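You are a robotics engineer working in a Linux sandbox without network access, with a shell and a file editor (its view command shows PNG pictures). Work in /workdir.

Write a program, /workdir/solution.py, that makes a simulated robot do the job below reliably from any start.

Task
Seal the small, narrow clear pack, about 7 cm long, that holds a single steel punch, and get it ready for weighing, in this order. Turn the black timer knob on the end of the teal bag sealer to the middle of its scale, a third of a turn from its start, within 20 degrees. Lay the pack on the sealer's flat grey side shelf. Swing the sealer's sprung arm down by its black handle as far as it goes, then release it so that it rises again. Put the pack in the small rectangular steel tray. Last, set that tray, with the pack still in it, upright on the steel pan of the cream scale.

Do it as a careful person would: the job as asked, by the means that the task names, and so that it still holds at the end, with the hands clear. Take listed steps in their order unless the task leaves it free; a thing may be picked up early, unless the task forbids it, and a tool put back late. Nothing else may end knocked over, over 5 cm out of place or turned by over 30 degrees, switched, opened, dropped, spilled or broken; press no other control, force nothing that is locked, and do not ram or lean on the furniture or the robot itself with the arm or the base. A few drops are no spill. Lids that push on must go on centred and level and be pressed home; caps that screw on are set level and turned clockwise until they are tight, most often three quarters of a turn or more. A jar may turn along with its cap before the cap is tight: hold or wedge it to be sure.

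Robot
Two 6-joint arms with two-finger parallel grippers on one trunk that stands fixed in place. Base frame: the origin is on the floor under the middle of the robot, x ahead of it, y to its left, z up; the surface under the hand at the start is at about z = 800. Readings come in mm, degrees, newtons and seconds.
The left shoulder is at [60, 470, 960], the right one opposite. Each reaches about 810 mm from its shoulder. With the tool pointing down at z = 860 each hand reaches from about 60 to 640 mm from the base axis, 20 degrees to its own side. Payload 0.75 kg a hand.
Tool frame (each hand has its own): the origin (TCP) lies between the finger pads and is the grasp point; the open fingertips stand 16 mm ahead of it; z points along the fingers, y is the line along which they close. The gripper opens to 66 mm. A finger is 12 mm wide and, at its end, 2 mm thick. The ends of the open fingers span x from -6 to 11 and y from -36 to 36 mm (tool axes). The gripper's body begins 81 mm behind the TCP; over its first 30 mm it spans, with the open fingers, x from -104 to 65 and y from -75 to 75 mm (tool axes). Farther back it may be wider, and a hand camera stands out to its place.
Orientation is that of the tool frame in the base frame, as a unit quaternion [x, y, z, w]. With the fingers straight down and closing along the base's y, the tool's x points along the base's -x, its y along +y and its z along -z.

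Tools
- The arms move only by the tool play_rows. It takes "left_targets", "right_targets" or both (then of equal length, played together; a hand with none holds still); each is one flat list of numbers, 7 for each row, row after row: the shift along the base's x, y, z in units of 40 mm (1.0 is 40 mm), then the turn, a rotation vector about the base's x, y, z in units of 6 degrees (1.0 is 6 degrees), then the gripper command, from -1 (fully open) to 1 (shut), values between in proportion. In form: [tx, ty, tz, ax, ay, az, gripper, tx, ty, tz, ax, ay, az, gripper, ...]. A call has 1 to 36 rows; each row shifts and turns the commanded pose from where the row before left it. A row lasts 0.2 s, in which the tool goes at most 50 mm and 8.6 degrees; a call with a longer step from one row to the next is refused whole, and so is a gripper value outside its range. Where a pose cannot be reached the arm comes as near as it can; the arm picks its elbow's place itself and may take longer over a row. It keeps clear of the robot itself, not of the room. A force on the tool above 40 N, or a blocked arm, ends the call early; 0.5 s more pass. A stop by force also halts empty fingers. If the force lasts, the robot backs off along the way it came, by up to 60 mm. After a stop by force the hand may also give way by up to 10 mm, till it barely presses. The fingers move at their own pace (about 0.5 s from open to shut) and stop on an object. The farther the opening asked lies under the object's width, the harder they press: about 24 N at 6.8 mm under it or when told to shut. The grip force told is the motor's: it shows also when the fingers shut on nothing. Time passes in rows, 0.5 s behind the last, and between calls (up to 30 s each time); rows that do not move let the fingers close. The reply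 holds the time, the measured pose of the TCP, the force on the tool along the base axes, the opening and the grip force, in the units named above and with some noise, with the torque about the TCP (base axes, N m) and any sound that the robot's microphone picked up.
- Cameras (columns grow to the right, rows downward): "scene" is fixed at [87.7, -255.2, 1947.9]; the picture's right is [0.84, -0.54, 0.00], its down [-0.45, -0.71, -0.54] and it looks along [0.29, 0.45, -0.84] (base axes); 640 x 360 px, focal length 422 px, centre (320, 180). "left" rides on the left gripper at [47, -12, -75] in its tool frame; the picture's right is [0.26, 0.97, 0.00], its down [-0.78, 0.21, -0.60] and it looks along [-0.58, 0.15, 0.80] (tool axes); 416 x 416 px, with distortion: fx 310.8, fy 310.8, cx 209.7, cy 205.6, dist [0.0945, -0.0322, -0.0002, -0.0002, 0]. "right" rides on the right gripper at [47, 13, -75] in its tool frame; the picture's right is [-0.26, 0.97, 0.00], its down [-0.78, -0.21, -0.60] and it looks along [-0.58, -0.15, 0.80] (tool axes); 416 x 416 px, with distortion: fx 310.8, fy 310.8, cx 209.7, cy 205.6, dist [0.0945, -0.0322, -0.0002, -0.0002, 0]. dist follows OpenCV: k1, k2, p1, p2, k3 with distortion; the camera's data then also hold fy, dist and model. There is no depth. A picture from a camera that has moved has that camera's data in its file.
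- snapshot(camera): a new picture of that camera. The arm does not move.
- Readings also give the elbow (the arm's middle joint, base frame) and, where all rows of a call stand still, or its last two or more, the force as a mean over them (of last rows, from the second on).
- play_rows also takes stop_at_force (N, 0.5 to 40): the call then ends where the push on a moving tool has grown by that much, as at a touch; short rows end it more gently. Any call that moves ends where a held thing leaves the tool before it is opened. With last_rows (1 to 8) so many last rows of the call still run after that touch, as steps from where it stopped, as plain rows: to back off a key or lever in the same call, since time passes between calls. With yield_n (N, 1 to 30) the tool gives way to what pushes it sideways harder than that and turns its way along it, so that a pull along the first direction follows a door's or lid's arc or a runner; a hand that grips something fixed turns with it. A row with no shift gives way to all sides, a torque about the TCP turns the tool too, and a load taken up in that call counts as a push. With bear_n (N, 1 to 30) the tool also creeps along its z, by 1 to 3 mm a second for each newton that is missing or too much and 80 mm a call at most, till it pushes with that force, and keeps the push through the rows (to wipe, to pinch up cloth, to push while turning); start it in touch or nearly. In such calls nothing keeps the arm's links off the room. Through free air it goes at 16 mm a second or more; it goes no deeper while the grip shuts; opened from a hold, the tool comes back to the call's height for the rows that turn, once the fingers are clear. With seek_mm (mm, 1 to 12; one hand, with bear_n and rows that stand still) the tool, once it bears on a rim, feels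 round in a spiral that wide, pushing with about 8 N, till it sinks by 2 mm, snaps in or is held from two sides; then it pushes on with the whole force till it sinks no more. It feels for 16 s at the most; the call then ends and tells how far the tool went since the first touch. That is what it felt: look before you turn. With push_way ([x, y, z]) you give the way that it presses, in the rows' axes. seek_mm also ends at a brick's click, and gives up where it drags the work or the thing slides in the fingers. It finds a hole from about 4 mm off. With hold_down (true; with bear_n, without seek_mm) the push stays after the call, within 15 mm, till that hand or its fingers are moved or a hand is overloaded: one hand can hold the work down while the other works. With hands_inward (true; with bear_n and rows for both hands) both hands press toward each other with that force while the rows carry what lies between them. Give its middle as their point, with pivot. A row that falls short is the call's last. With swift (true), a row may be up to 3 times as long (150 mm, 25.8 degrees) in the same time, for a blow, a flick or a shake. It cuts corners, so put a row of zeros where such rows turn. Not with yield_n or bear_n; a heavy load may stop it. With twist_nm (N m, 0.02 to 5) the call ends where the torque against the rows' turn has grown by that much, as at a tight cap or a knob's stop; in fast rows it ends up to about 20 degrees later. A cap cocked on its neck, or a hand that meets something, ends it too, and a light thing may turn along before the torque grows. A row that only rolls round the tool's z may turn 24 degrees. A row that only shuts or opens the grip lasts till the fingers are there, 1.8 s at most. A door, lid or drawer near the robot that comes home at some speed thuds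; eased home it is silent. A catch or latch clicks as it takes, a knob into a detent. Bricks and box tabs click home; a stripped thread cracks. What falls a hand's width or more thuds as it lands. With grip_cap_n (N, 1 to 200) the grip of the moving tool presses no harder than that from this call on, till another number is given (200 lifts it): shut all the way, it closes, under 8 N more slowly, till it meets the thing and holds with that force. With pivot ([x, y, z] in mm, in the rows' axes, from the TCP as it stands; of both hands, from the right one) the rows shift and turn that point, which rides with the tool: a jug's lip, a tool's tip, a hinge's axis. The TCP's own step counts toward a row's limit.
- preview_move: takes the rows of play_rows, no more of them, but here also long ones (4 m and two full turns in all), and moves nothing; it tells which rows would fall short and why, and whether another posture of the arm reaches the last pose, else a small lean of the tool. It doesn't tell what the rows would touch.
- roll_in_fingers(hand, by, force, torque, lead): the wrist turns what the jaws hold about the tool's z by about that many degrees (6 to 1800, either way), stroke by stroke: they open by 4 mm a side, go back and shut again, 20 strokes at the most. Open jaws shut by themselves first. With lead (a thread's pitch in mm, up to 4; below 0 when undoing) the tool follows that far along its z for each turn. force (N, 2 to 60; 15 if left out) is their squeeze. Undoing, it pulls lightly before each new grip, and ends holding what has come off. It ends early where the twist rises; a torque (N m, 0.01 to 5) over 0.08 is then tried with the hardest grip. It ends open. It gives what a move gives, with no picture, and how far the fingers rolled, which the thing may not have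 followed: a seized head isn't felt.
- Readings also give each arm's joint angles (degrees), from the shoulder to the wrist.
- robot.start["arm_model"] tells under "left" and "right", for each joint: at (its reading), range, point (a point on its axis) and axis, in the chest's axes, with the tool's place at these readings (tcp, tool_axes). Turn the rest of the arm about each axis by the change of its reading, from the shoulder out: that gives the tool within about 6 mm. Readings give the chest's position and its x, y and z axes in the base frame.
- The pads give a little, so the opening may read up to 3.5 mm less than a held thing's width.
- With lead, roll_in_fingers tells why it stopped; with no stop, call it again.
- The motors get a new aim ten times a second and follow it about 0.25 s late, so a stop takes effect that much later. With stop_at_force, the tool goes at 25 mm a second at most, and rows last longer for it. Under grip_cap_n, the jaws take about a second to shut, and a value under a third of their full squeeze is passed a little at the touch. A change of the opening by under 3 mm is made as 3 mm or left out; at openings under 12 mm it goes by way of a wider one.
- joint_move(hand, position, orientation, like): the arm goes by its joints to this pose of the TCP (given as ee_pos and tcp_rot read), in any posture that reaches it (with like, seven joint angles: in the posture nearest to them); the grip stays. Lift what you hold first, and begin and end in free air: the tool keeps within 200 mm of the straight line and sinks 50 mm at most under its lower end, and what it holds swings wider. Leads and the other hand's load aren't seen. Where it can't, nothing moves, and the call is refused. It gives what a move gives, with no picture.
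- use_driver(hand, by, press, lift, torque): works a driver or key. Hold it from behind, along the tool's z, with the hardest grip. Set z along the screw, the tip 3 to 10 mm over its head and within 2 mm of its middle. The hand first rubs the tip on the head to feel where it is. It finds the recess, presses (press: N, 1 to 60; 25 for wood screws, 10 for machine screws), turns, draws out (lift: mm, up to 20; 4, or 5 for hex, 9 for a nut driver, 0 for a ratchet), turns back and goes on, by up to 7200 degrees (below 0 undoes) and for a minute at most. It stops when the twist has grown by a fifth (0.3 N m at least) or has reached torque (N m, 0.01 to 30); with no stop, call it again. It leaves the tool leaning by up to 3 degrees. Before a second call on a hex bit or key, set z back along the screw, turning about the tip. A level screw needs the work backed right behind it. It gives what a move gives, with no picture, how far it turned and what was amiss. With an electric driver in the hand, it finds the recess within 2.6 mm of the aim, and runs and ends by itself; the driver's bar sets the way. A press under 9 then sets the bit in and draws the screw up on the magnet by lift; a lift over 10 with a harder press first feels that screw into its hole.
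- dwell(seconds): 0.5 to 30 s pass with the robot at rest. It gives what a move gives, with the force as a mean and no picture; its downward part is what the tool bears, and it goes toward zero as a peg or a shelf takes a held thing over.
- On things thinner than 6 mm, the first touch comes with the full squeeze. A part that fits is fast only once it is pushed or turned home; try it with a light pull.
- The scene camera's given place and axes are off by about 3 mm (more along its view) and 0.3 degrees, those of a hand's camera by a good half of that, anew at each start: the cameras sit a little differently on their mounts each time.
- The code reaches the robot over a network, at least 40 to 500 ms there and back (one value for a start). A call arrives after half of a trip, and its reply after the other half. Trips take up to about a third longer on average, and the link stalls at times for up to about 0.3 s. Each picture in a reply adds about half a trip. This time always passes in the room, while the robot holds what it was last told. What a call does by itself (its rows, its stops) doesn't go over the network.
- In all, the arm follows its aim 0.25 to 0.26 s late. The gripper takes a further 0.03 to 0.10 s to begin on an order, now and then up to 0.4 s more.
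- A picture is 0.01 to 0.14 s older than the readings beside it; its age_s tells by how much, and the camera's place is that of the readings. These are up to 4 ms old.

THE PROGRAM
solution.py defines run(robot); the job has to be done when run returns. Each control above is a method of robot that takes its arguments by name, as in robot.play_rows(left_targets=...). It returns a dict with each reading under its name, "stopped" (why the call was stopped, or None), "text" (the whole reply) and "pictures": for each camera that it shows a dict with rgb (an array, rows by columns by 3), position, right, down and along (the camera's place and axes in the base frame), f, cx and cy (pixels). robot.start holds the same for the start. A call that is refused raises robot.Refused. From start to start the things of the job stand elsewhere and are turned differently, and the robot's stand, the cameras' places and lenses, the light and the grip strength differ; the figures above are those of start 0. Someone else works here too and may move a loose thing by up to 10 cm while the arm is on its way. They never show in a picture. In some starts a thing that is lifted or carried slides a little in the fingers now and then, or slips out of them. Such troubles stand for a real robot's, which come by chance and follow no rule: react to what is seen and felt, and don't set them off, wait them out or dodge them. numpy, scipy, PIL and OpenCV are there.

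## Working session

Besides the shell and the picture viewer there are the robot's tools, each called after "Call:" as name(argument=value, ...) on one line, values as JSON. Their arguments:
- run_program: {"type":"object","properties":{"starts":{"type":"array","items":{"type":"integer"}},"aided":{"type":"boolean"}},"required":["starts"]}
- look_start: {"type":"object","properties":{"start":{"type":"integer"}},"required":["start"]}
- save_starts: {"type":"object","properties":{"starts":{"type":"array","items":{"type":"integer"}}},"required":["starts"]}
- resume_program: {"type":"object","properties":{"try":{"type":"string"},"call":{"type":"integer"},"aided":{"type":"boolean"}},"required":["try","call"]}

Start 0 reads:
clock: 0.0
left_ee_pos: [259.2, 401.4, 1223.4]
left_tcp_rot: [0.0, 1.0, 0.003, -0.002]
left_wrist_force: [0.1, -0.3, -0.8]
left_wrist_torque: [0.03, 0.01, -0.02]
left_grip_width: 66.0
left_gripper_force: 0.1
left_joint angles: [19.1, -19.1, 0.0, 76.8, -0.2, 122.6, 18.9]
left_elbow: [21.0, 483.9, 1263.2]
right_ee_pos: [300.1, -470.6, 1158.5]
right_tcp_rot: [0.0, 1.0, -0.001, -0.003]
right_wrist_force: [-0.7, -0.2, -0.4]
right_wrist_torque: [0.01, -0.06, 0.02]
right_grip_width: 66.0
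right_gripper_force: 0.1
right_joint angles: [-0.1, -19.3, 0.0, 90.8, -0.1, 108.9, -0.1]
right_elbow: [16.9, -470.1, 1263.2]
chest position: [-0.1, 0.2, 959.8]
chest axes: [[1.0, 0.0, 0.0], [0.0, 1.0, 0.0], [0.0, 0.0, 1.0]]
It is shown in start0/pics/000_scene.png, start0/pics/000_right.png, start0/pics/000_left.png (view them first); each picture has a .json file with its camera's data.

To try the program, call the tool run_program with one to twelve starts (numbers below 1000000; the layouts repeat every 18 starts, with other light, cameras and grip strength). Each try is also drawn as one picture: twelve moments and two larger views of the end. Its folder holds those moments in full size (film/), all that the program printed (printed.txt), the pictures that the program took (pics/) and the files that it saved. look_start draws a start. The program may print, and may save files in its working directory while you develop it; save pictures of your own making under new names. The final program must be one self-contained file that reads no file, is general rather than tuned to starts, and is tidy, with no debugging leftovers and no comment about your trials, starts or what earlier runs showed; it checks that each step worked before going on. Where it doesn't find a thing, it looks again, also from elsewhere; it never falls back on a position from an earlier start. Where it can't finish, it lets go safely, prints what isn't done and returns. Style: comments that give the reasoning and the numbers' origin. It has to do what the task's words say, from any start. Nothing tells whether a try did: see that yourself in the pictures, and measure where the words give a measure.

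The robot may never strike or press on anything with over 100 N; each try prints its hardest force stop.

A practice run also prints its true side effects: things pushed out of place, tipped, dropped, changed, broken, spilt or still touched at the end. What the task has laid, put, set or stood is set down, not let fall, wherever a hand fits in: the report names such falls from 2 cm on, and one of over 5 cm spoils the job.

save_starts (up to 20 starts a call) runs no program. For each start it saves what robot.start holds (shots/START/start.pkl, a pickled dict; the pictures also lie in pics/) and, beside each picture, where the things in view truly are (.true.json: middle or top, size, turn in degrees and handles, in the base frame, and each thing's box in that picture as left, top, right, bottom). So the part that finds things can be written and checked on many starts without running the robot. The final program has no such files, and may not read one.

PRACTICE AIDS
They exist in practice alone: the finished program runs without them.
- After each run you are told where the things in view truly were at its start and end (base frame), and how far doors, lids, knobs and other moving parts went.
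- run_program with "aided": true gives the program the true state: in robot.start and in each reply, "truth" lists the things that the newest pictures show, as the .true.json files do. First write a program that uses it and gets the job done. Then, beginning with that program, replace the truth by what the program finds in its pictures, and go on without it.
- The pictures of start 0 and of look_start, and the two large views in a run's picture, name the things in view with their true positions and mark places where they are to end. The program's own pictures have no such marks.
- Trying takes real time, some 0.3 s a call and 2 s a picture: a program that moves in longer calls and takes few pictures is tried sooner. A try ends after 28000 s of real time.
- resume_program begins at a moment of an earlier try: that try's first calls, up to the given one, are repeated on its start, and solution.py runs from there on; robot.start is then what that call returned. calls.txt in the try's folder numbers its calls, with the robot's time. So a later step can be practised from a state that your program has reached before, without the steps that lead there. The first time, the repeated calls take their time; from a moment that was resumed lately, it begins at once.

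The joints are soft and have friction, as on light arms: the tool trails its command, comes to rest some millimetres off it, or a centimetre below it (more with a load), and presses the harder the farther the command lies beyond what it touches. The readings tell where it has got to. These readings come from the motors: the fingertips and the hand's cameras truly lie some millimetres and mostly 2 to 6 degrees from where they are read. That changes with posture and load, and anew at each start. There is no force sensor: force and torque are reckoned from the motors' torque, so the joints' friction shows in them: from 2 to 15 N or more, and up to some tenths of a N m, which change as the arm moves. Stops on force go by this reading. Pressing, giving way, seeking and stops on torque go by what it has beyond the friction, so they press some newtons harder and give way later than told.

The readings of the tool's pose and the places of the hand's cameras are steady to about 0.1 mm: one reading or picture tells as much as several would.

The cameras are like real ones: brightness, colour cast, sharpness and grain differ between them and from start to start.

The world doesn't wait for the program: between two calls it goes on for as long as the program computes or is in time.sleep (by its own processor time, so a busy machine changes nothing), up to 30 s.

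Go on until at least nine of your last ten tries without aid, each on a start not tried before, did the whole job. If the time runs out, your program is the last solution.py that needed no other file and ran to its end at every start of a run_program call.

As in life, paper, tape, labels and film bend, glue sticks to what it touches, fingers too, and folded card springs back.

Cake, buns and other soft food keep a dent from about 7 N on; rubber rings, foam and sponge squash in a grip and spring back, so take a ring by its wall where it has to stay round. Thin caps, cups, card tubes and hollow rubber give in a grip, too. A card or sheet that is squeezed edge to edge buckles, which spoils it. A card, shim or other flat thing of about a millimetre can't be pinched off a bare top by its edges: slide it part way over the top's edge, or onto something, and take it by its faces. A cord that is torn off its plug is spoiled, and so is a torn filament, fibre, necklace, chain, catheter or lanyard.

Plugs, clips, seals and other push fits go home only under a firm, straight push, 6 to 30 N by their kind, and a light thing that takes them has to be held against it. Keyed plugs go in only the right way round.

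```bash
cd /workdir; ls -laR . | head -50; cat start0/pics/*.json; nproc; free -g
```

```text
.:
total 16
drwxr-xr-x  4 agent agent 4096 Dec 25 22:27 .
drwxr-xr-x 22 root  root  4096 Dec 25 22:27 ..
drwxr-xr-x  2 agent agent 4096 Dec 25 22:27 pics
drwxr-xr-x  3 agent agent 4096 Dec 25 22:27 start0

./pics:
total 8
drwxr-xr-x 2 agent agent 4096 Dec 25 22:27 .
drwxr-xr-x 4 agent agent 4096 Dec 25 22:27 ..

./start0:
total 12
drwxr-xr-x 3 agent agent 4096 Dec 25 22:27 .
drwxr-xr-x 4 agent agent 4096 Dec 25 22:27 ..
drwxr-xr-x 2 agent agent 4096 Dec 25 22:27 pics

./start0/pics:
total 832
drwxr-xr-x 2 agent agent   4096 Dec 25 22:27 .
drwxr-xr-x 3 agent agent   4096 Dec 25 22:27 ..
-rw-r--r-- 1 agent agent    276 Jan  1  1970 000_left.json
-rw-r--r-- 1 agent agent 228876 Jan  1  1970 000_left.png
-rw-r--r-- 1 agent agent    278 Jan  1  1970 000_right.json
-rw-r--r-- 1 agent agent 227098 Jan  1  1970 000_right.png
-rw-r--r-- 1 agent agent    194 Jan  1  1970 000_scene.json
-rw-r--r-- 1 agent agent 370107 Jan  1  1970 000_scene.png
{"position": [212.9, 389.7, 1298.8], "right": [-0.2551, 0.9669, 0.0049], "down": [0.7777, 0.2022, 0.5951], "along": [0.5745, 0.1556, -0.8036], "f": 310.8, "cx": 209.7, "cy": 205.6, "fy": 310.8, "dist": [0.0945, -0.0322, -0.0002, -0.0002, 0], "model": "radial", "age_s": 0.052}{"position": [253.3, -457.9, 1234.2], "right": [0.2569, 0.9664, -0.0034], "down": [0.7787, -0.2048, 0.5931], "along": [0.5725, -0.155, -0.8052], "f": 310.8, "cx": 209.7, "cy": 205.6, "fy": 310.8, "dist": [0.0945, -0.0322, -0.0002, -0.0002, 0], "model": "radial", "age_s": 0.035}{"position": [87.7, -255.2, 1947.9], "right": [0.8429, -0.538, 0.0], "down": [-0.4541, -0.7115, -0.5362], "along": [0.2885, 0.452, -0.8441], "f": 421.9, "cx": 320.0, "cy": 180.0, "age_s": 0.086}2
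               total        used        free      shared  buff/cache   available
Mem:               3           0           3           0           0           3
Swap:              0           0           0
```

View /workdir/start0/pics/000_scene.png

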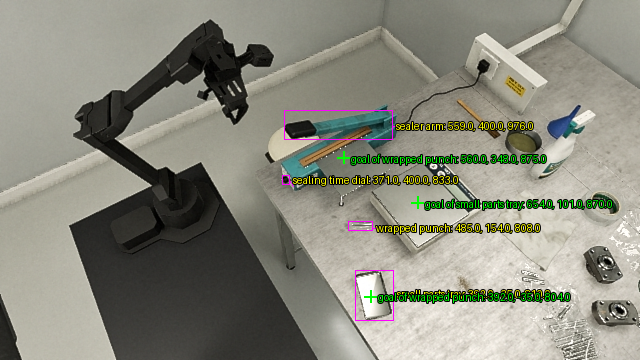

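View /workdir/start0/pics/000_right.png

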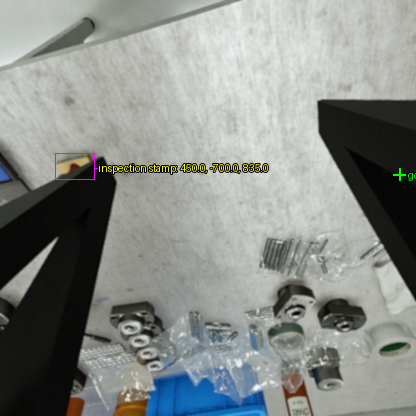

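View /workdir/start0/pics/000_left.png

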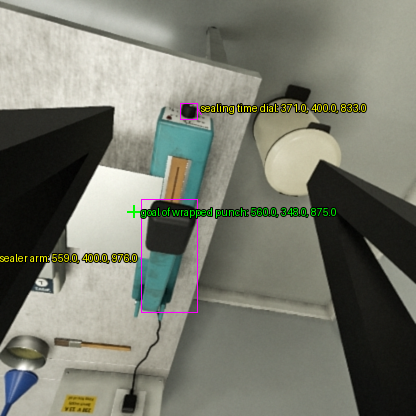

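Call:
save_starts(starts=[0,1,2,3,4,5,6,7,8,9,10,11,12,13,14,15,16,17])

```text
shots/0: start.pkl, pics/000_scene.true.json, pics/000_right.true.json, pics/000_left.true.json
shots/1: start.pkl, pics/000_scene.true.json, pics/000_right.true.json, pics/000_left.true.json
shots/2: start.pkl, pics/000_scene.true.json, pics/000_right.true.json, pics/000_left.true.json
shots/3: start.pkl, pics/000_scene.true.json, pics/000_right.true.json, pics/000_left.true.json
shots/4: start.pkl, pics/000_scene.true.json, pics/000_right.true.json, pics/000_left.true.json
shots/5: start.pkl, pics/000_scene.true.json, pics/000_right.true.json, pics/000_left.true.json
shots/6: start.pkl, pics/000_scene.true.json, pics/000_right.true.json, pics/000_left.true.json
shots/7: start.pkl, pics/000_scene.true.json, pics/000_right.true.json, pics/000_left.true.json
shots/8: start.pkl, pics/000_scene.true.json, pics/000_right.true.json, pics/000_left.true.json
shots/9: start.pkl, pics/000_scene.true.json, pics/000_right.true.json, pics/000_left.true.json
shots/10: start.pkl, pics/000_scene.true.json, pics/000_right.true.json, pics/000_left.true.json
shots/11: start.pkl, pics/000_scene.true.json, pics/000_right.true.json, pics/000_left.true.json
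shots/12: start.pkl, pics/000_scene.true.json, pics/000_right.true.json, pics/000_left.true.json
shots/13: start.pkl, pics/000_scene.true.json, pics/000_right.true.json, pics/000_left.true.json
shots/14: start.pkl, pics/000_scene.true.json, pics/000_right.true.json, pics/000_left.true.json
shots/15: start.pkl, pics/000_scene.true.json, pics/000_right.true.json, pics/000_left.true.json
shots/16: start.pkl, pics/000_scene.true.json, pics/000_right.true.json, pics/000_left.true.json
shots/17: start.pkl, pics/000_scene.true.json, pics/000_right.true.json, pics/000_left.true.json
```

```bash
cd /workdir; ls shots/0 shots/0/pics; for f in shots/0/pics/*.true.json; do echo $f; cat $f; echo; done; python3 -c "
import pickle
d=pickle.load(open('shots/0/start.pkl','rb'))
for k,v in d.items():
    if k=='pictures':
        for c,p in v.items(): print(c,{a:(b if a!='rgb' else b.shape) for a,b in p.items()})
    else: print(k,':',v)
"; python3 -V; python3 -c "import cv2,scipy,numpy;print(cv2.__version__,scipy.__version__,numpy.__version__)"; pip list 2>/dev/null
```

```text
shots/0:
pics
start.pkl

shots/0/pics:
000_left.json
000_left.png
000_left.true.json
000_right.json
000_right.png
000_right.true.json
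000_scene.json
000_scene.png
000_scene.true.json
shots/0/pics/000_left.true.json
{"time_s": 0.0, "things": [{"name": "sealing time dial", "centre": [371.0, 400.0, 833.0], "handles": [[370.0, 400.0, 833.0]], "moves": "turns", "axis": [1.0, 0.0, 0.0], "pivot": [379.0, 400.0, 833.0], "now": 0.0, "shut_open": [0.0, 240.0], "box": [180, 103, 197, 119]}, {"name": "wrapped punch", "centre": [485.0, 154.0, 808.0], "size": [31.0, 74.0, 24.0], "yaw": 67.0, "tilt": 47, "foot_top_z": [785.0, 830.0]}, {"name": "sealer tray", "top": [560.0, 348.0, 875.0], "size": [170.0, 160.0], "yaw": -90.0}, {"name": "sealer arm", "centre": [559.0, 400.0, 976.0], "handles": [[439.0, 400.0, 1048.0]], "moves": "turns", "axis": [0.0, -1.0, 0.0], "pivot": [750.0, 400.0, 897.0], "now": -0.0, "shut_open": [0.0, 22.0], "box": [141, 199, 197, 312]}, {"name": "parts tray", "top": [392.0, -35.0, 804.0], "size": [117.0, 67.0], "yaw": 69.0}, {"name": "small parts tray", "centre": [392.0, -35.0, 810.0], "size": [125.0, 75.0, 20.0], "yaw": 69.0, "tilt": 0, "foot_top_z": [800.0, 820.0]}, {"name": "scale pan", "top": [654.0, 101.0, 870.0], "size": [210.0, 188.0], "yaw": 90.0}, {"name": "inspection stamp", "centre": [450.0, -700.0, 835.0], "size": [50.0, 28.0, 70.0], "yaw": -90.0, "tilt": 0, "foot_top_z": [800.0, 870.0]}]}
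shots/0/pics/000_right.true.json
{"time_s": 0.0, "things": [{"name": "sealing time dial", "centre": [371.0, 400.0, 833.0], "handles": [[370.0, 400.0, 833.0]], "moves": "turns", "axis": [1.0, 0.0, 0.0], "pivot": [379.0, 400.0, 833.0], "now": 0.0, "shut_open": [0.0, 240.0]}, {"name": "wrapped punch", "centre": [485.0, 154.0, 808.0], "size": [31.0, 74.0, 24.0], "yaw": 67.0, "tilt": 47, "foot_top_z": [785.0, 830.0]}, {"name": "sealer tray", "top": [560.0, 348.0, 875.0], "size": [170.0, 160.0], "yaw": -90.0}, {"name": "sealer arm", "centre": [559.0, 400.0, 976.0], "handles": [[439.0, 400.0, 1048.0]], "moves": "turns", "axis": [0.0, -1.0, 0.0], "pivot": [750.0, 400.0, 897.0], "now": -0.0, "shut_open": [0.0, 22.0]}, {"name": "parts tray", "top": [392.0, -35.0, 804.0], "size": [117.0, 67.0], "yaw": 69.0}, {"name": "small parts tray", "centre": [392.0, -35.0, 810.0], "size": [125.0, 75.0, 20.0], "yaw": 69.0, "tilt": 0, "foot_top_z": [800.0, 820.0]}, {"name": "scale pan", "top": [654.0, 101.0, 870.0], "size": [210.0, 188.0], "yaw": 90.0}, {"name": "inspection stamp", "centre": [450.0, -700.0, 835.0], "size": [50.0, 28.0, 70.0], "yaw": -90.0, "tilt": 0, "foot_top_z": [800.0, 870.0], "box": [55, 153, 94, 179]}]}
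shots/0/pics/000_scene.true.json
{"time_s": 0.0, "things": [{"name": "sealing time dial", "centre": [371.0, 400.0, 833.0], "handles": [[370.0, 400.0, 833.0]], "moves": "turns", "axis": [1.0, 0.0, 0.0], "pivot": [379.0, 400.0, 833.0], "now": 0.0, "shut_open": [0.0, 240.0], "box": [282, 175, 289, 184]}, {"name": "wrapped punch", "centre": [485.0, 154.0, 808.0], "size": [31.0, 74.0, 24.0], "yaw": 67.0, "tilt": 47, "foot_top_z": [785.0, 830.0], "box": [348, 221, 372, 230]}, {"name": "sealer tray", "top": [560.0, 348.0, 875.0], "size": [170.0, 160.0], "yaw": -90.0}, {"name": "sealer arm", "centre": [559.0, 400.0, 976.0], "handles": [[439.0, 400.0, 1048.0]], "moves": "turns", "axis": [0.0, -1.0, 0.0], "pivot": [750.0, 400.0, 897.0], "now": -0.0, "shut_open": [0.0, 22.0], "box": [284, 110, 392, 139]}, {"name": "parts tray", "top": [392.0, -35.0, 804.0], "size": [117.0, 67.0], "yaw": 69.0}, {"name": "small parts tray", "centre": [392.0, -35.0, 810.0], "size": [125.0, 75.0, 20.0], "yaw": 69.0, "tilt": 0, "foot_top_z": [800.0, 820.0], "box": [355, 270, 393, 320]}, {"name": "scale pan", "top": [654.0, 101.0, 870.0], "size": [210.0, 188.0], "yaw": 90.0}, {"name": "inspection stamp", "centre": [450.0, -700.0, 835.0], "size": [50.0, 28.0, 70.0], "yaw": -90.0, "tilt": 0, "foot_top_z": [800.0, 870.0]}]}
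stopped : None
text : clock: 0.0
left_ee_pos: [259.2, 401.4, 1223.4]
left_tcp_rot: [0.0, 1.0, 0.003, -0.002]
left_wrist_force: [0.1, -0.3, -0.8]
left_wrist_torque: [0.03, 0.01, -0.02]
left_grip_width: 66.0
left_gripper_force: 0.1
left_joint angles: [19.1, -19.1, 0.0, 76.8, -0.2, 122.6, 18.9]
left_elbow: [21.0, 483.9, 1263.2]
right_ee_pos: [300.1, -470.6, 1158.5]
right_tcp_rot: [0.0, 1.0, -0.001, -0.003]
right_wrist_force: [-0.7, -0.2, -0.4]
right_wrist_torque: [0.01, -0.06, 0.02]
right_grip_width: 66.0
right_gripper_force: 0.1
right_joint angles: [-0.1, -19.3, 0.0, 90.8, -0.1, 108.9, -0.1]
right_elbow: [16.9, -470.1, 1263.2]
chest position: [-0.1, 0.2, 959.8]
chest axes: [[1.0, 0.0, 0.0], [0.0, 1.0, 0.0], [0.0, 0.0, 1.0]]
clock : 0.0
left_ee_pos : [259.2, 401.4, 1223.4]
left_tcp_rot : [0.0, 1.0, 0.003, -0.002]
left_wrist_force : [0.1, -0.3, -0.8]
left_wrist_torque : [0.03, 0.01, -0.02]
left_grip_width : 66.0
left_gripper_force : 0.1
left_joint angles : [19.1, -19.1, 0.0, 76.8, -0.2, 122.6, 18.9]
left_elbow : [21.0, 483.9, 1263.2]
right_ee_pos : [300.1, -470.6, 1158.5]
right_tcp_rot : [0.0, 1.0, -0.001, -0.003]
right_wrist_force : [-0.7, -0.2, -0.4]
right_wrist_torque : [0.01, -0.06, 0.02]
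right_grip_width : 66.0
right_gripper_force : 0.1
right_joint angles : [-0.1, -19.3, 0.0, 90.8, -0.1, 108.9, -0.1]
right_elbow : [16.9, -470.1, 1263.2]
chest position : [-0.1, 0.2, 959.8]
chest axes : [[1.0, 0.0, 0.0], [0.0, 1.0, 0.0], [0.0, 0.0, 1.0]]
scene {'position': array([  87.7, -255.2, 1947.9]), 'right': array([ 0.8429, -0.538 ,  0.    ]), 'down': array([-0.4541, -0.7115, -0.5362]), 'along': array([ 0.2885,  0.452 , -0.8441]), 'f': 421.9, 'cx': 320.0, 'cy': 180.0, 'age_s': 0.086, 'rgb': (360, 640, 3)}
right {'position': array([ 253.3, -457.9, 1234.2]), 'right': array([ 0.2569,  0.9664, -0.0034]), 'down': array([ 0.7787, -0.2048,  0.5931]), 'along': array([ 0.5725, -0.155 , -0.8052]), 'f': 310.8, 'cx': 209.7, 'cy': 205.6, 'fy': 310.8, 'dist': array([ 0.0945, -0.0322, -0.0002, -0.0002,  0.    ]), 'model': 'radial', 'age_s': 0.035, 'rgb': (416, 416, 3)}
left {'position': array([ 212.9,  389.7, 1298.8]), 'right': array([-0.2551,  0.9669,  0.0049]), 'down': array([0.7777, 0.2022, 0.5951]), 'along': array([ 0.5745,  0.1556, -0.8036]), 'f': 310.8, 'cx': 209.7, 'cy': 205.6, 'fy': 310.8, 'dist': array([ 0.0945, -0.0322, -0.0002, -0.0002,  0.    ]), 'model': 'radial', 'age_s': 0.052, 'rgb': (416, 416, 3)}
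arm_model : {'left': {'at': [19.12, -19.07, 0.0, 76.79, -0.2, 122.62, 18.94], 'range': [[-175.0, 175.0], [-104.0, 70.0], [0.0, 0.0], [2.0, 178.0], [-175.0, 175.0], [-105.0, 126.0], [-175.0, 175.0]], 'point': [[60.0, 470.0, -48.1], [60.0, 470.0, 0.0], [60.0, 470.0, 0.0], [20.6, 483.7, 303.0], [180.4, 428.3, 409.8], [260.2, 400.6, 463.2], [259.7, 401.1, 358.4]], 'axis': [[0.0, 0.0, -1.0], [0.3276, 0.9448, 0.0], [0.0, 0.0, 0.0], [0.3276, 0.9448, 0.0], [-0.7988, 0.277, -0.534], [0.3258, 0.9454, 0.003], [0.0047, -0.0047, 1.0]], 'slides': [False, False, False, False, False, False, False], 'tcp': [259.4, 401.5, 263.5], 'tool_axes': [[-1.0, 0.0005, 0.0039], [0.0005, 1.0, 0.0047], [-0.0039, 0.0047, -1.0]]}, 'right': {'at': [-0.08, -19.33, 0.0, 90.8, -0.1, 108.9, -0.15], 'range': [[-175.0, 175.0], [-104.0, 70.0], [0.0, 0.0], [2.0, 178.0], [-175.0, 175.0], [-105.0, 126.0], [-175.0, 175.0]], 'point': [[60.0, -470.0, -48.1], [60.0, -470.0, 0.0], [60.0, -470.0, 0.0], [16.9, -469.9, 302.8], [206.5, -470.2, 366.4], [301.4, -470.3, 398.1], [300.7, -470.5, 293.4]], 'axis': [[0.0, 0.0, 1.0], [0.0013, 1.0, 0.0], [0.0, 0.0, 0.0], [0.0013, 1.0, 0.0], [0.9482, -0.0013, 0.3178], [0.0019, 1.0, -0.0017], [-0.0065, -0.0017, -1.0]], 'slides': [False, False, False, False, False, False, False], 'tcp': [300.1, -470.7, 198.4], 'tool_axes': [[-1.0, 0.0002, 0.0057], [0.0002, 1.0, -0.0017], [-0.0057, -0.0017, -1.0]]}}
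Python 3.13.15
4.12.0 1.16.1 2.3.5
```

```bash
cd /workdir; cat > tb.py <<'E'
import json,pickle,sys,glob,os
for s in sorted(map(int,os.listdir('shots'))):
    t=json.load(open(f'shots/{s}/pics/000_scene.true.json'))['things']
    d=pickle.load(open(f'shots/{s}/start.pkl','rb'))
    print('---',s,d['left_ee_pos'],d['right_ee_pos'],d['chest position'],d['pictures']['scene']['position'],d['pictures']['scene']['along'],d['pictures']['scene']['f'], d['arm_model']['left']['point'][1])
    for x in t:
        print('   ',{k:v for k,v in x.items() if k not in('moves','foot_top_z','shut_open')})
E
python3 tb.py
python3 - <<'E'
import cv2,numpy as np
for k in range(3):
    ims=[cv2.imread(f'/workdir/shots/{s}/pics/000_scene.png') for s in range(k*6,k*6+6)]
    for i,im in enumerate(ims): cv2.putText(im,str(k*6+i),(5,25),0,1,(0,0,255),2)
    cv2.imwrite(f'/workdir/pics/m{k}.png',np.vstack([np.hstack(ims[i:i+2]) for i in (0,2,4)]))
E
```

```text
--- 0 [259.2, 401.4, 1223.4] [300.1, -470.6, 1158.5] [-0.1, 0.2, 959.8] [  87.7 -255.2 1947.9] [ 0.2885  0.452  -0.8441] 421.9 [60.0, 470.0, 0.0]
    {'name': 'sealing time dial', 'centre': [371.0, 400.0, 833.0], 'handles': [[370.0, 400.0, 833.0]], 'axis': [1.0, 0.0, 0.0], 'pivot': [379.0, 400.0, 833.0], 'now': 0.0, 'box': [282, 175, 289, 184]}
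    {'name': 'wrapped punch', 'centre': [485.0, 154.0, 808.0], 'size': [31.0, 74.0, 24.0], 'yaw': 67.0, 'tilt': 47, 'box': [348, 221, 372, 230]}
    {'name': 'sealer tray', 'top': [560.0, 348.0, 875.0], 'size': [170.0, 160.0], 'yaw': -90.0}
    {'name': 'sealer arm', 'centre': [559.0, 400.0, 976.0], 'handles': [[439.0, 400.0, 1048.0]], 'axis': [0.0, -1.0, 0.0], 'pivot': [750.0, 400.0, 897.0], 'now': -0.0, 'box': [284, 110, 392, 139]}
    {'name': 'parts tray', 'top': [392.0, -35.0, 804.0], 'size': [117.0, 67.0], 'yaw': 69.0}
    {'name': 'small parts tray', 'centre': [392.0, -35.0, 810.0], 'size': [125.0, 75.0, 20.0], 'yaw': 69.0, 'tilt': 0, 'box': [355, 270, 393, 320]}
    {'name': 'scale pan', 'top': [654.0, 101.0, 870.0], 'size': [210.0, 188.0], 'yaw': 90.0}
    {'name': 'inspection stamp', 'centre': [450.0, -700.0, 835.0], 'size': [50.0, 28.0, 70.0], 'yaw': -90.0, 'tilt': 0}
--- 1 [291.9, 201.2, 1201.6] [300.5, -469.6, 1158.1] [-0.0, -0.1, 960.1] [ 176.  -195.  1977.8] [ 0.2331  0.2903 -0.9281] 494.5 [60.0, 470.0, 0.0]
    {'name': 'sealing time dial', 'centre': [371.0, 200.0, 833.0], 'handles': [[370.0, 200.0, 833.0]], 'axis': [1.0, 0.0, 0.0], 'pivot': [379.0, 200.0, 833.0], 'now': 0.0, 'box': [277, 186, 287, 196]}
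    {'name': 'wrapped punch', 'centre': [464.0, -20.0, 808.0], 'size': [31.0, 74.0, 24.0], 'yaw': 3.0, 'tilt': 47, 'box': [355, 224, 380, 252]}
    {'name': 'sealer tray', 'top': [560.0, 148.0, 875.0], 'size': [170.0, 160.0], 'yaw': -90.0}
    {'name': 'sealer arm', 'centre': [559.0, 200.0, 976.0], 'handles': [[439.0, 200.0, 1048.0]], 'axis': [0.0, -1.0, 0.0], 'pivot': [750.0, 200.0, 897.0], 'now': -0.0, 'box': [278, 86, 408, 156]}
    {'name': 'parts tray', 'top': [409.0, -144.0, 804.0], 'size': [117.0, 67.0], 'yaw': -48.0}
    {'name': 'small parts tray', 'centre': [409.0, -144.0, 810.0], 'size': [125.0, 75.0, 20.0], 'yaw': -48.0, 'tilt': 0, 'box': [357, 272, 413, 313]}
    {'name': 'scale pan', 'top': [654.0, -99.0, 870.0], 'size': [210.0, 188.0], 'yaw': 90.0}
--- 2 [293.9, 198.4, 1201.4] [300.5, -469.7, 1158.5] [0.0, 0.1, 960.0] [ 420.8 -392.9 1961.3] [-0.0431  0.4301 -0.9018] 444.1 [60.0, 470.0, 0.0]
    {'name': 'sealing time dial', 'centre': [371.0, 200.0, 833.0], 'handles': [[370.0, 200.0, 833.0]], 'axis': [1.0, 0.0, 0.0], 'pivot': [379.0, 200.0, 833.0], 'now': 0.0, 'box': [316, 159, 322, 167]}
    {'name': 'wrapped punch', 'centre': [402.0, -23.0, 808.0], 'size': [31.0, 74.0, 24.0], 'yaw': -119.0, 'tilt': 47, 'box': [311, 230, 335, 251]}
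    {'name': 'sealer tray', 'top': [560.0, 148.0, 875.0], 'size': [170.0, 160.0], 'yaw': -90.0}
    {'name': 'sealer arm', 'centre': [559.0, 200.0, 976.0], 'handles': [[439.0, 200.0, 1048.0]], 'axis': [0.0, -1.0, 0.0], 'pivot': [750.0, 200.0, 897.0], 'now': -0.0, 'box': [329, 114, 465, 169]}
    {'name': 'parts tray', 'top': [342.0, -176.0, 804.0], 'size': [117.0, 67.0], 'yaw': -83.0}
    {'name': 'small parts tray', 'centre': [342.0, -176.0, 810.0], 'size': [125.0, 75.0, 20.0], 'yaw': -83.0, 'tilt': 0, 'box': [278, 270, 308, 321]}
    {'name': 'scale pan', 'top': [654.0, -99.0, 870.0], 'size': [210.0, 188.0], 'yaw': 90.0}
--- 3 [300.5, 469.7, 1158.1] [300.6, -470.4, 1158.2] [0.2, 0.0, 960.0] [  61.4  -19.4 1954.8] [ 0.2907  0.0191 -0.9566] 398.7 [60.0, 470.0, 0.0]
    {'name': 'sealing time dial', 'centre': [371.0, 200.0, 833.0], 'handles': [[370.0, 200.0, 833.0]], 'axis': [1.0, 0.0, 0.0], 'pivot': [379.0, 200.0, 833.0], 'now': 0.0, 'box': [247, 182, 255, 189]}
    {'name': 'wrapped punch', 'centre': [451.0, -30.0, 808.0], 'size': [31.0, 74.0, 24.0], 'yaw': -152.0, 'tilt': 47, 'box': [319, 157, 343, 174]}
    {'name': 'sealer tray', 'top': [560.0, 148.0, 875.0], 'size': [170.0, 160.0], 'yaw': -90.0}
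    {'name': 'sealer arm', 'centre': [559.0, 200.0, 976.0], 'handles': [[439.0, 200.0, 1048.0]], 'axis': [0.0, -1.0, 0.0], 'pivot': [750.0, 200.0, 897.0], 'now': -0.0, 'box': [229, 55, 268, 153]}
    {'name': 'parts tray', 'top': [360.0, -130.0, 804.0], 'size': [117.0, 67.0], 'yaw': 5.0}
    {'name': 'small parts tray', 'centre': [360.0, -130.0, 810.0], 'size': [125.0, 75.0, 20.0], 'yaw': 5.0, 'tilt': 0, 'box': [350, 177, 377, 219]}
    {'name': 'scale pan', 'top': [654.0, -99.0, 870.0], 'size': [210.0, 188.0], 'yaw': 90.0}
--- 4 [250.9, 146.7, 1201.0] [300.4, -470.1, 1158.7] [-0.1, -0.1, 960.0] [  23.3 -322.7 1921.5] [ 0.3381  0.4215 -0.8414] 494.5 [60.0, 470.0, 0.0]
    {'name': 'sealing time dial', 'centre': [321.0, 200.0, 833.0], 'handles': [[320.0, 200.0, 833.0]], 'axis': [1.0, 0.0, 0.0], 'pivot': [329.0, 200.0, 833.0], 'now': 0.0, 'box': [277, 210, 287, 220]}
    {'name': 'wrapped punch', 'centre': [389.0, 2.0, 808.0], 'size': [31.0, 74.0, 24.0], 'yaw': -85.0, 'tilt': 47, 'box': [340, 245, 368, 273]}
    {'name': 'sealer tray', 'top': [510.0, 148.0, 875.0], 'size': [170.0, 160.0], 'yaw': -90.0}
    {'name': 'sealer arm', 'centre': [509.0, 200.0, 976.0], 'handles': [[389.0, 200.0, 1048.0]], 'axis': [0.0, -1.0, 0.0], 'pivot': [700.0, 200.0, 897.0], 'now': -0.0, 'box': [285, 117, 404, 168]}
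    {'name': 'parts tray', 'top': [383.0, -112.0, 804.0], 'size': [117.0, 67.0], 'yaw': 106.0}
    {'name': 'small parts tray', 'centre': [383.0, -112.0, 810.0], 'size': [125.0, 75.0, 20.0], 'yaw': 106.0, 'tilt': 0, 'box': [355, 270, 416, 325]}
    {'name': 'scale pan', 'top': [604.0, -99.0, 870.0], 'size': [210.0, 188.0], 'yaw': 90.0}
--- 5 [282.0, 215.5, 1201.5] [300.3, -470.4, 1158.6] [0.1, -0.1, 960.2] [ 294.6 -189.3 2001.1] [ 0.0201  0.236  -0.9716] 453.1 [60.0, 470.0, 0.0]
    {'name': 'sealing time dial', 'centre': [321.0, 200.0, 833.0], 'handles': [[320.0, 200.0, 833.0]], 'axis': [1.0, 0.0, 0.0], 'pivot': [329.0, 200.0, 833.0], 'now': 0.0, 'box': [314, 137, 321, 146]}
    {'name': 'wrapped punch', 'centre': [319.0, -29.0, 808.0], 'size': [31.0, 74.0, 24.0], 'yaw': 158.0, 'tilt': 47, 'box': [314, 213, 333, 241]}
    {'name': 'sealer tray', 'top': [510.0, 148.0, 875.0], 'size': [170.0, 160.0], 'yaw': -90.0}
    {'name': 'sealer arm', 'centre': [509.0, 200.0, 976.0], 'handles': [[389.0, 200.0, 1048.0]], 'axis': [0.0, -1.0, 0.0], 'pivot': [700.0, 200.0, 897.0], 'now': -0.0, 'box': [327, 99, 470, 128]}
    {'name': 'parts tray', 'top': [317.0, -207.0, 804.0], 'size': [117.0, 67.0], 'yaw': -105.0}
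    {'name': 'small parts tray', 'centre': [317.0, -207.0, 810.0], 'size': [125.0, 75.0, 20.0], 'yaw': -105.0, 'tilt': 0, 'box': [311, 269, 348, 324]}
    {'name': 'scale pan', 'top': [604.0, -99.0, 870.0], 'size': [210.0, 188.0], 'yaw': 90.0}
    {'name': 'bag sealer', 'centre': [530.0, 139.0, 857.0], 'size': [207.0, 400.0, 115.0], 'yaw': -90.0, 'tilt': 0, 'box': [319, 108, 476, 198]}
--- 6 [291.9, 201.8, 1201.2] [300.6, -469.9, 1158.4] [-0.2, 0.1, 960.2] [ 299.2 -143.6 2000.5] [ 0.084   0.2343 -0.9685] 494.5 [60.0, 470.0, 0.0]
    {'name': 'sealing time dial', 'centre': [371.0, 200.0, 833.0], 'handles': [[370.0, 200.0, 833.0]], 'axis': [1.0, 0.0, 0.0], 'pivot': [379.0, 200.0, 833.0], 'now': 0.0, 'box': [296, 155, 304, 165]}
    {'name': 'wrapped punch', 'centre': [468.0, -2.0, 808.0], 'size': [31.0, 74.0, 24.0], 'yaw': -82.0, 'tilt': 47, 'box': [351, 213, 380, 235]}
    {'name': 'sealer tray', 'top': [560.0, 148.0, 875.0], 'size': [170.0, 160.0], 'yaw': -90.0}
    {'name': 'sealer arm', 'centre': [559.0, 200.0, 976.0], 'handles': [[439.0, 200.0, 1048.0]], 'axis': [0.0, -1.0, 0.0], 'pivot': [750.0, 200.0, 897.0], 'now': -0.0, 'box': [305, 93, 457, 136]}
    {'name': 'parts tray', 'top': [419.0, -160.0, 804.0], 'size': [117.0, 67.0], 'yaw': -135.0}
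    {'name': 'small parts tray', 'centre': [419.0, -160.0, 810.0], 'size': [125.0, 75.0, 20.0], 'yaw': -135.0, 'tilt': 0, 'box': [345, 264, 395, 326]}
    {'name': 'scale pan', 'top': [654.0, -99.0, 870.0], 'size': [210.0, 188.0], 'yaw': 90.0}
--- 7 [259.0, 132.0, 1199.8] [300.2, -470.3, 1158.0] [0.0, -0.1, 960.0] [ 572.8 -300.7 1963.7] [-0.2198  0.2122 -0.9522] 376.4 [60.0, 470.0, 0.0]
    {'name': 'sealing time dial', 'centre': [371.0, 200.0, 833.0], 'handles': [[370.0, 200.0, 833.0]], 'axis': [1.0, 0.0, 0.0], 'pivot': [379.0, 200.0, 833.0], 'now': 0.0}
    {'name': 'wrapped punch', 'centre': [444.0, -36.0, 808.0], 'size': [31.0, 74.0, 24.0], 'yaw': 106.0, 'tilt': 47, 'box': [341, 200, 363, 214]}
    {'name': 'sealer tray', 'top': [560.0, 148.0, 875.0], 'size': [170.0, 160.0], 'yaw': -90.0}
    {'name': 'sealer arm', 'centre': [559.0, 200.0, 976.0], 'handles': [[439.0, 200.0, 1048.0]], 'axis': [0.0, -1.0, 0.0], 'pivot': [750.0, 200.0, 897.0], 'now': -0.0, 'box': [402, 110, 496, 225]}
    {'name': 'parts tray', 'top': [444.0, -178.0, 804.0], 'size': [117.0, 67.0], 'yaw': 147.0}
    {'name': 'small parts tray', 'centre': [444.0, -178.0, 810.0], 'size': [125.0, 75.0, 20.0], 'yaw': 147.0, 'tilt': 0, 'box': [304, 217, 335, 261]}
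    {'name': 'scale pan', 'top': [654.0, -99.0, 870.0], 'size': [210.0, 188.0], 'yaw': 90.0}
--- 8 [300.0, 470.1, 1158.0] [300.4, -470.3, 1158.2] [0.0, -0.1, 960.1] [ 414.7  187.  1998.8] [-0.0816 -0.1538 -0.9847] 494.5 [60.0, 470.0, 0.0]
    {'name': 'sealing time dial', 'centre': [321.0, 150.0, 833.0], 'handles': [[320.0, 150.0, 833.0]], 'axis': [1.0, 0.0, 0.0], 'pivot': [329.0, 150.0, 833.0], 'now': 0.0, 'box': [345, 228, 355, 238]}
    {'name': 'wrapped punch', 'centre': [413.0, -57.0, 808.0], 'size': [31.0, 74.0, 24.0], 'yaw': 99.0, 'tilt': 47, 'box': [262, 164, 290, 187]}
    {'name': 'sealer tray', 'top': [510.0, 98.0, 875.0], 'size': [170.0, 160.0], 'yaw': -90.0}
    {'name': 'sealer arm', 'centre': [509.0, 150.0, 976.0], 'handles': [[389.0, 150.0, 1048.0]], 'axis': [0.0, -1.0, 0.0], 'pivot': [700.0, 150.0, 897.0], 'now': -0.0, 'box': [188, 223, 349, 323]}
    {'name': 'parts tray', 'top': [363.0, -152.0, 804.0], 'size': [117.0, 67.0], 'yaw': 72.0}
    {'name': 'small parts tray', 'centre': [363.0, -152.0, 810.0], 'size': [125.0, 75.0, 20.0], 'yaw': 72.0, 'tilt': 0, 'box': [258, 107, 295, 160]}
    {'name': 'scale pan', 'top': [604.0, -149.0, 870.0], 'size': [210.0, 188.0], 'yaw': 90.0}
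--- 9 [275.8, 314.7, 1201.9] [300.4, -470.0, 1158.5] [-0.0, 0.0, 960.0] [  71.6 -220.7 1951.3] [ 0.3428  0.2584 -0.9031] 338.4 [60.0, 470.0, 0.0]
    {'name': 'sealing time dial', 'centre': [371.0, 400.0, 833.0], 'handles': [[370.0, 400.0, 833.0]], 'axis': [1.0, 0.0, 0.0], 'pivot': [379.0, 400.0, 833.0], 'now': 0.0, 'box': [233, 159, 240, 165]}
    {'name': 'wrapped punch', 'centre': [452.0, 123.0, 808.0], 'size': [31.0, 74.0, 24.0], 'yaw': -7.0, 'tilt': 47, 'box': [300, 181, 316, 197]}
    {'name': 'sealer tray', 'top': [560.0, 348.0, 875.0], 'size': [170.0, 160.0], 'yaw': -90.0}
    {'name': 'sealer arm', 'centre': [559.0, 400.0, 976.0], 'handles': [[439.0, 400.0, 1048.0]], 'axis': [0.0, -1.0, 0.0], 'pivot': [750.0, 400.0, 897.0], 'now': -0.0, 'box': [223, 83, 303, 129]}
    {'name': 'parts tray', 'top': [377.0, -31.0, 804.0], 'size': [117.0, 67.0], 'yaw': -69.0}
    {'name': 'small parts tray', 'centre': [377.0, -31.0, 810.0], 'size': [125.0, 75.0, 20.0], 'yaw': -69.0, 'tilt': 0, 'box': [310, 214, 349, 243]}
    {'name': 'scale pan', 'top': [654.0, 101.0, 870.0], 'size': [210.0, 188.0], 'yaw': 90.0}
    {'name': 'inspection stamp', 'centre': [450.0, -700.0, 835.0], 'size': [50.0, 28.0, 70.0], 'yaw': -90.0, 'tilt': 0}
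--- 10 [234.0, 347.4, 1202.2] [300.1, -470.0, 1158.3] [-0.1, -0.1, 960.0] [ 374.3 -119.2 2022.2] [ 0.0032  0.3239 -0.9461] 425.3 [60.0, 470.0, 0.0]
    {'name': 'sealing time dial', 'centre': [371.0, 400.0, 833.0], 'handles': [[370.0, 400.0, 833.0]], 'axis': [1.0, 0.0, 0.0], 'pivot': [379.0, 400.0, 833.0], 'now': 0.0, 'box': [316, 142, 321, 150]}
    {'name': 'wrapped punch', 'centre': [409.0, 187.0, 808.0], 'size': [31.0, 74.0, 24.0], 'yaw': -103.0, 'tilt': 47, 'box': [320, 208, 345, 225]}
    {'name': 'sealer tray', 'top': [560.0, 348.0, 875.0], 'size': [170.0, 160.0], 'yaw': -90.0}
    {'name': 'sealer arm', 'centre': [559.0, 400.0, 976.0], 'handles': [[439.0, 400.0, 1048.0]], 'axis': [0.0, -1.0, 0.0], 'pivot': [750.0, 400.0, 897.0], 'now': -0.0, 'box': [327, 103, 456, 142]}
    {'name': 'parts tray', 'top': [381.0, -49.0, 804.0], 'size': [117.0, 67.0], 'yaw': 36.0}
    {'name': 'small parts tray', 'centre': [381.0, -49.0, 810.0], 'size': [125.0, 75.0, 20.0], 'yaw': 36.0, 'tilt': 0, 'box': [298, 276, 349, 325]}
    {'name': 'scale pan', 'top': [654.0, 101.0, 870.0], 'size': [210.0, 188.0], 'yaw': 90.0}
--- 11 [300.7, 470.1, 1197.5] [255.8, -137.3, 1200.7] [0.1, -0.1, 959.9] [ 114.1  381.4 2017.7] [ 0.2142 -0.3795 -0.9   ] 486.2 [60.0, 470.0, 0.0]
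    {'name': 'sealing time dial', 'centre': [371.0, 100.0, 833.0], 'handles': [[370.0, 100.0, 833.0]], 'axis': [1.0, 0.0, 0.0], 'pivot': [379.0, 100.0, 833.0], 'now': 0.0, 'box': [280, 248, 289, 258]}
    {'name': 'wrapped punch', 'centre': [371.0, -179.0, 808.0], 'size': [31.0, 74.0, 24.0], 'yaw': -98.0, 'tilt': 47, 'box': [325, 161, 348, 182]}
    {'name': 'sealer arm', 'centre': [559.0, 100.0, 976.0], 'handles': [[439.0, 100.0, 1048.0]], 'axis': [0.0, -1.0, 0.0], 'pivot': [750.0, 100.0, 897.0], 'now': -0.0, 'box': [148, 168, 273, 226]}
    {'name': 'parts tray', 'top': [483.0, -226.0, 804.0], 'size': [117.0, 67.0], 'yaw': 103.0}
    {'name': 'small parts tray', 'centre': [483.0, -226.0, 810.0], 'size': [125.0, 75.0, 20.0], 'yaw': 103.0, 'tilt': 0, 'box': [292, 120, 328, 163]}
    {'name': 'scale pan', 'top': [654.0, -200.0, 870.0], 'size': [210.0, 188.0], 'yaw': 90.0}
--- 12 [284.6, 307.3, 1202.1] [300.4, -470.1, 1158.3] [0.1, 0.1, 960.2] [ 562.8 -158.9 2000.4] [-0.2303  0.1798 -0.9564] 397.8 [60.0, 470.0, 0.0]
    {'name': 'sealing time dial', 'centre': [371.0, 400.0, 833.0], 'handles': [[370.0, 400.0, 833.0]], 'axis': [1.0, 0.0, 0.0], 'pivot': [379.0, 400.0, 833.0], 'now': 0.0}
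    {'name': 'wrapped punch', 'centre': [337.0, 256.0, 808.0], 'size': [31.0, 74.0, 24.0], 'yaw': 171.0, 'tilt': 47, 'box': [366, 153, 388, 166]}
    {'name': 'sealer tray', 'top': [560.0, 348.0, 875.0], 'size': [170.0, 160.0], 'yaw': -90.0}
    {'name': 'sealer arm', 'centre': [559.0, 400.0, 976.0], 'handles': [[439.0, 400.0, 1048.0]], 'axis': [0.0, -1.0, 0.0], 'pivot': [750.0, 400.0, 897.0], 'now': -0.0, 'box': [439, 109, 524, 235]}
    {'name': 'parts tray', 'top': [460.0, -13.0, 804.0], 'size': [117.0, 67.0], 'yaw': -26.0}
    {'name': 'small parts tray', 'centre': [460.0, -13.0, 810.0], 'size': [125.0, 75.0, 20.0], 'yaw': -26.0, 'tilt': 0, 'box': [320, 219, 352, 264]}
    {'name': 'scale pan', 'top': [654.0, 101.0, 870.0], 'size': [210.0, 188.0], 'yaw': 90.0}
    {'name': 'inspection stamp', 'centre': [450.0, -700.0, 835.0], 'size': [50.0, 28.0, 70.0], 'yaw': -90.0, 'tilt': 0}
--- 13 [287.3, 304.5, 1201.9] [300.8, -469.8, 1158.4] [0.1, 0.1, 960.0] [ 372.9 -141.3 2020.6] [ 0.0053  0.3508 -0.9364] 435.4 [60.0, 470.0, 0.0]
    {'name': 'sealing time dial', 'centre': [371.0, 400.0, 833.0], 'handles': [[370.0, 400.0, 833.0]], 'axis': [1.0, 0.0, 0.0], 'pivot': [379.0, 400.0, 833.0], 'now': 0.0, 'box': [312, 147, 317, 155]}
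    {'name': 'wrapped punch', 'centre': [505.0, 100.0, 808.0], 'size': [31.0, 74.0, 24.0], 'yaw': 140.0, 'tilt': 47, 'box': [352, 240, 375, 263]}
    {'name': 'sealer tray', 'top': [560.0, 348.0, 875.0], 'size': [170.0, 160.0], 'yaw': -90.0}
    {'name': 'sealer arm', 'centre': [559.0, 400.0, 976.0], 'handles': [[439.0, 400.0, 1048.0]], 'axis': [0.0, -1.0, 0.0], 'pivot': [750.0, 400.0, 897.0], 'now': -0.0, 'box': [323, 106, 454, 145]}
    {'name': 'parts tray', 'top': [382.0, -23.0, 804.0], 'size': [117.0, 67.0], 'yaw': 127.0}
    {'name': 'small parts tray', 'centre': [382.0, -23.0, 810.0], 'size': [125.0, 75.0, 20.0], 'yaw': 127.0, 'tilt': 0, 'box': [297, 272, 345, 325]}
    {'name': 'scale pan', 'top': [654.0, 101.0, 870.0], 'size': [210.0, 188.0], 'yaw': 90.0}
    {'name': 'inspection stamp', 'centre': [450.0, -700.0, 835.0], 'size': [50.0, 28.0, 70.0], 'yaw': -90.0, 'tilt': 0}
--- 14 [300.5, 469.9, 1158.2] [300.7, -470.2, 1158.5] [0.1, 0.1, 959.8] [ 241.7  258.9 1980.3] [ 0.0424 -0.2863 -0.9572] 494.5 [60.0, 470.0, 0.0]
    {'name': 'sealing time dial', 'centre': [321.0, 150.0, 833.0], 'handles': [[320.0, 150.0, 833.0]], 'axis': [1.0, 0.0, 0.0], 'pivot': [329.0, 150.0, 833.0], 'now': 0.0, 'box': [288, 267, 296, 278]}
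    {'name': 'wrapped punch', 'centre': [308.0, -23.0, 808.0], 'size': [31.0, 74.0, 24.0], 'yaw': -178.0, 'tilt': 47, 'box': [301, 188, 317, 219]}
    {'name': 'sealer tray', 'top': [510.0, 98.0, 875.0], 'size': [170.0, 160.0], 'yaw': -90.0}
    {'name': 'sealer arm', 'centre': [509.0, 150.0, 976.0], 'handles': [[389.0, 150.0, 1048.0]], 'axis': [0.0, -1.0, 0.0], 'pivot': [700.0, 150.0, 897.0], 'now': -0.0, 'box': [110, 236, 275, 271]}
    {'name': 'parts tray', 'top': [419.0, -167.0, 804.0], 'size': [117.0, 67.0], 'yaw': -42.0}
    {'name': 'small parts tray', 'centre': [419.0, -167.0, 810.0], 'size': [125.0, 75.0, 20.0], 'yaw': -42.0, 'tilt': 0, 'box': [248, 116, 300, 169]}
    {'name': 'scale pan', 'top': [604.0, -149.0, 870.0], 'size': [210.0, 188.0], 'yaw': 90.0}
--- 15 [308.7, 282.8, 1201.9] [300.6, -470.0, 1158.4] [0.0, -0.1, 959.9] [ 483.4 -352.9 1949.4] [-0.1455  0.3976 -0.9059] 409.9 [60.0, 470.0, 0.0]
    {'name': 'sealing time dial', 'centre': [321.0, 250.0, 833.0], 'handles': [[320.0, 250.0, 833.0]], 'axis': [1.0, 0.0, 0.0], 'pivot': [329.0, 250.0, 833.0], 'now': 0.0}
    {'name': 'wrapped punch', 'centre': [429.0, 23.0, 808.0], 'size': [31.0, 74.0, 24.0], 'yaw': -178.0, 'tilt': 47, 'box': [339, 216, 354, 241]}
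    {'name': 'sealer tray', 'top': [510.0, 198.0, 875.0], 'size': [170.0, 160.0], 'yaw': -90.0}
    {'name': 'sealer arm', 'centre': [509.0, 250.0, 976.0], 'handles': [[389.0, 250.0, 1048.0]], 'axis': [0.0, -1.0, 0.0], 'pivot': [700.0, 250.0, 897.0], 'now': -0.0, 'box': [348, 104, 473, 183]}
    {'name': 'parts tray', 'top': [351.0, -149.0, 804.0], 'size': [117.0, 67.0], 'yaw': 171.0}
    {'name': 'small parts tray', 'centre': [351.0, -149.0, 810.0], 'size': [125.0, 75.0, 20.0], 'yaw': 171.0, 'tilt': 0, 'box': [276, 253, 327, 297]}
    {'name': 'scale pan', 'top': [604.0, -49.0, 870.0], 'size': [210.0, 188.0], 'yaw': 90.0}
    {'name': 'bag sealer', 'centre': [530.0, 189.0, 857.0], 'size': [207.0, 400.0, 115.0], 'yaw': -90.0, 'tilt': 0, 'box': [337, 134, 479, 227]}
--- 16 [288.0, 206.6, 1201.1] [300.9, -470.6, 1158.0] [0.0, -0.1, 959.9] [  88.  -131.7 1961.7] [ 0.2482  0.0481 -0.9675] 423.0 [60.0, 470.0, 0.0]
    {'name': 'sealing time dial', 'centre': [321.0, 250.0, 833.0], 'handles': [[320.0, 250.0, 833.0]], 'axis': [1.0, 0.0, 0.0], 'pivot': [329.0, 250.0, 833.0], 'now': 0.0, 'box': [197, 175, 206, 183]}
    {'name': 'wrapped punch', 'centre': [454.0, 18.0, 808.0], 'size': [31.0, 74.0, 24.0], 'yaw': -100.0, 'tilt': 47, 'box': [286, 139, 303, 164]}
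    {'name': 'sealer tray', 'top': [510.0, 198.0, 875.0], 'size': [170.0, 160.0], 'yaw': -90.0}
    {'name': 'sealer arm', 'centre': [509.0, 250.0, 976.0], 'handles': [[389.0, 250.0, 1048.0]], 'axis': [0.0, -1.0, 0.0], 'pivot': [700.0, 250.0, 897.0], 'now': -0.0, 'box': [171, 40, 236, 146]}
    {'name': 'parts tray', 'top': [314.0, -92.0, 804.0], 'size': [117.0, 67.0], 'yaw': -14.0}
    {'name': 'small parts tray', 'centre': [314.0, -92.0, 810.0], 'size': [125.0, 75.0, 20.0], 'yaw': -14.0, 'tilt': 0, 'box': [302, 181, 344, 232]}
    {'name': 'scale pan', 'top': [604.0, -49.0, 870.0], 'size': [210.0, 188.0], 'yaw': 90.0}
    {'name': 'bag sealer', 'centre': [530.0, 189.0, 857.0], 'size': [207.0, 400.0, 115.0], 'yaw': -90.0, 'tilt': 0, 'box': [185, 34, 280, 180]}
--- 17 [243.9, 340.2, 1202.3] [300.6, -470.1, 1158.4] [0.0, -0.0, 960.0] [ 548.4   75.3 1976.3] [-0.1964 -0.0646 -0.9784] 465.8 [60.0, 470.0, 0.0]
    {'name': 'sealing time dial', 'centre': [321.0, 350.0, 833.0], 'handles': [[320.0, 350.0, 833.0]], 'axis': [1.0, 0.0, 0.0], 'pivot': [329.0, 350.0, 833.0], 'now': 0.0, 'box': [449, 219, 459, 225]}
    {'name': 'wrapped punch', 'centre': [426.0, 107.0, 808.0], 'size': [31.0, 74.0, 24.0], 'yaw': 1.0, 'tilt': 47, 'box': [331, 224, 360, 244]}
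    {'name': 'sealer tray', 'top': [510.0, 298.0, 875.0], 'size': [170.0, 160.0], 'yaw': -90.0}
    {'name': 'sealer arm', 'centre': [509.0, 350.0, 976.0], 'handles': [[389.0, 350.0, 1048.0]], 'axis': [0.0, -1.0, 0.0], 'pivot': [700.0, 350.0, 897.0], 'now': -0.0, 'box': [418, 220, 492, 360]}
    {'name': 'parts tray', 'top': [350.0, -58.0, 804.0], 'size': [117.0, 67.0], 'yaw': -5.0}
    {'name': 'small parts tray', 'centre': [350.0, -58.0, 810.0], 'size': [125.0, 75.0, 20.0], 'yaw': -5.0, 'tilt': 0, 'box': [270, 158, 315, 212]}
    {'name': 'scale pan', 'top': [604.0, 51.0, 870.0], 'size': [210.0, 188.0], 'yaw': 90.0}
    {'name': 'inspection stamp', 'centre': [400.0, -750.0, 835.0], 'size': [50.0, 28.0, 70.0], 'yaw': -90.0, 'tilt': 0, 'box': [18, 110, 47, 130]}
```

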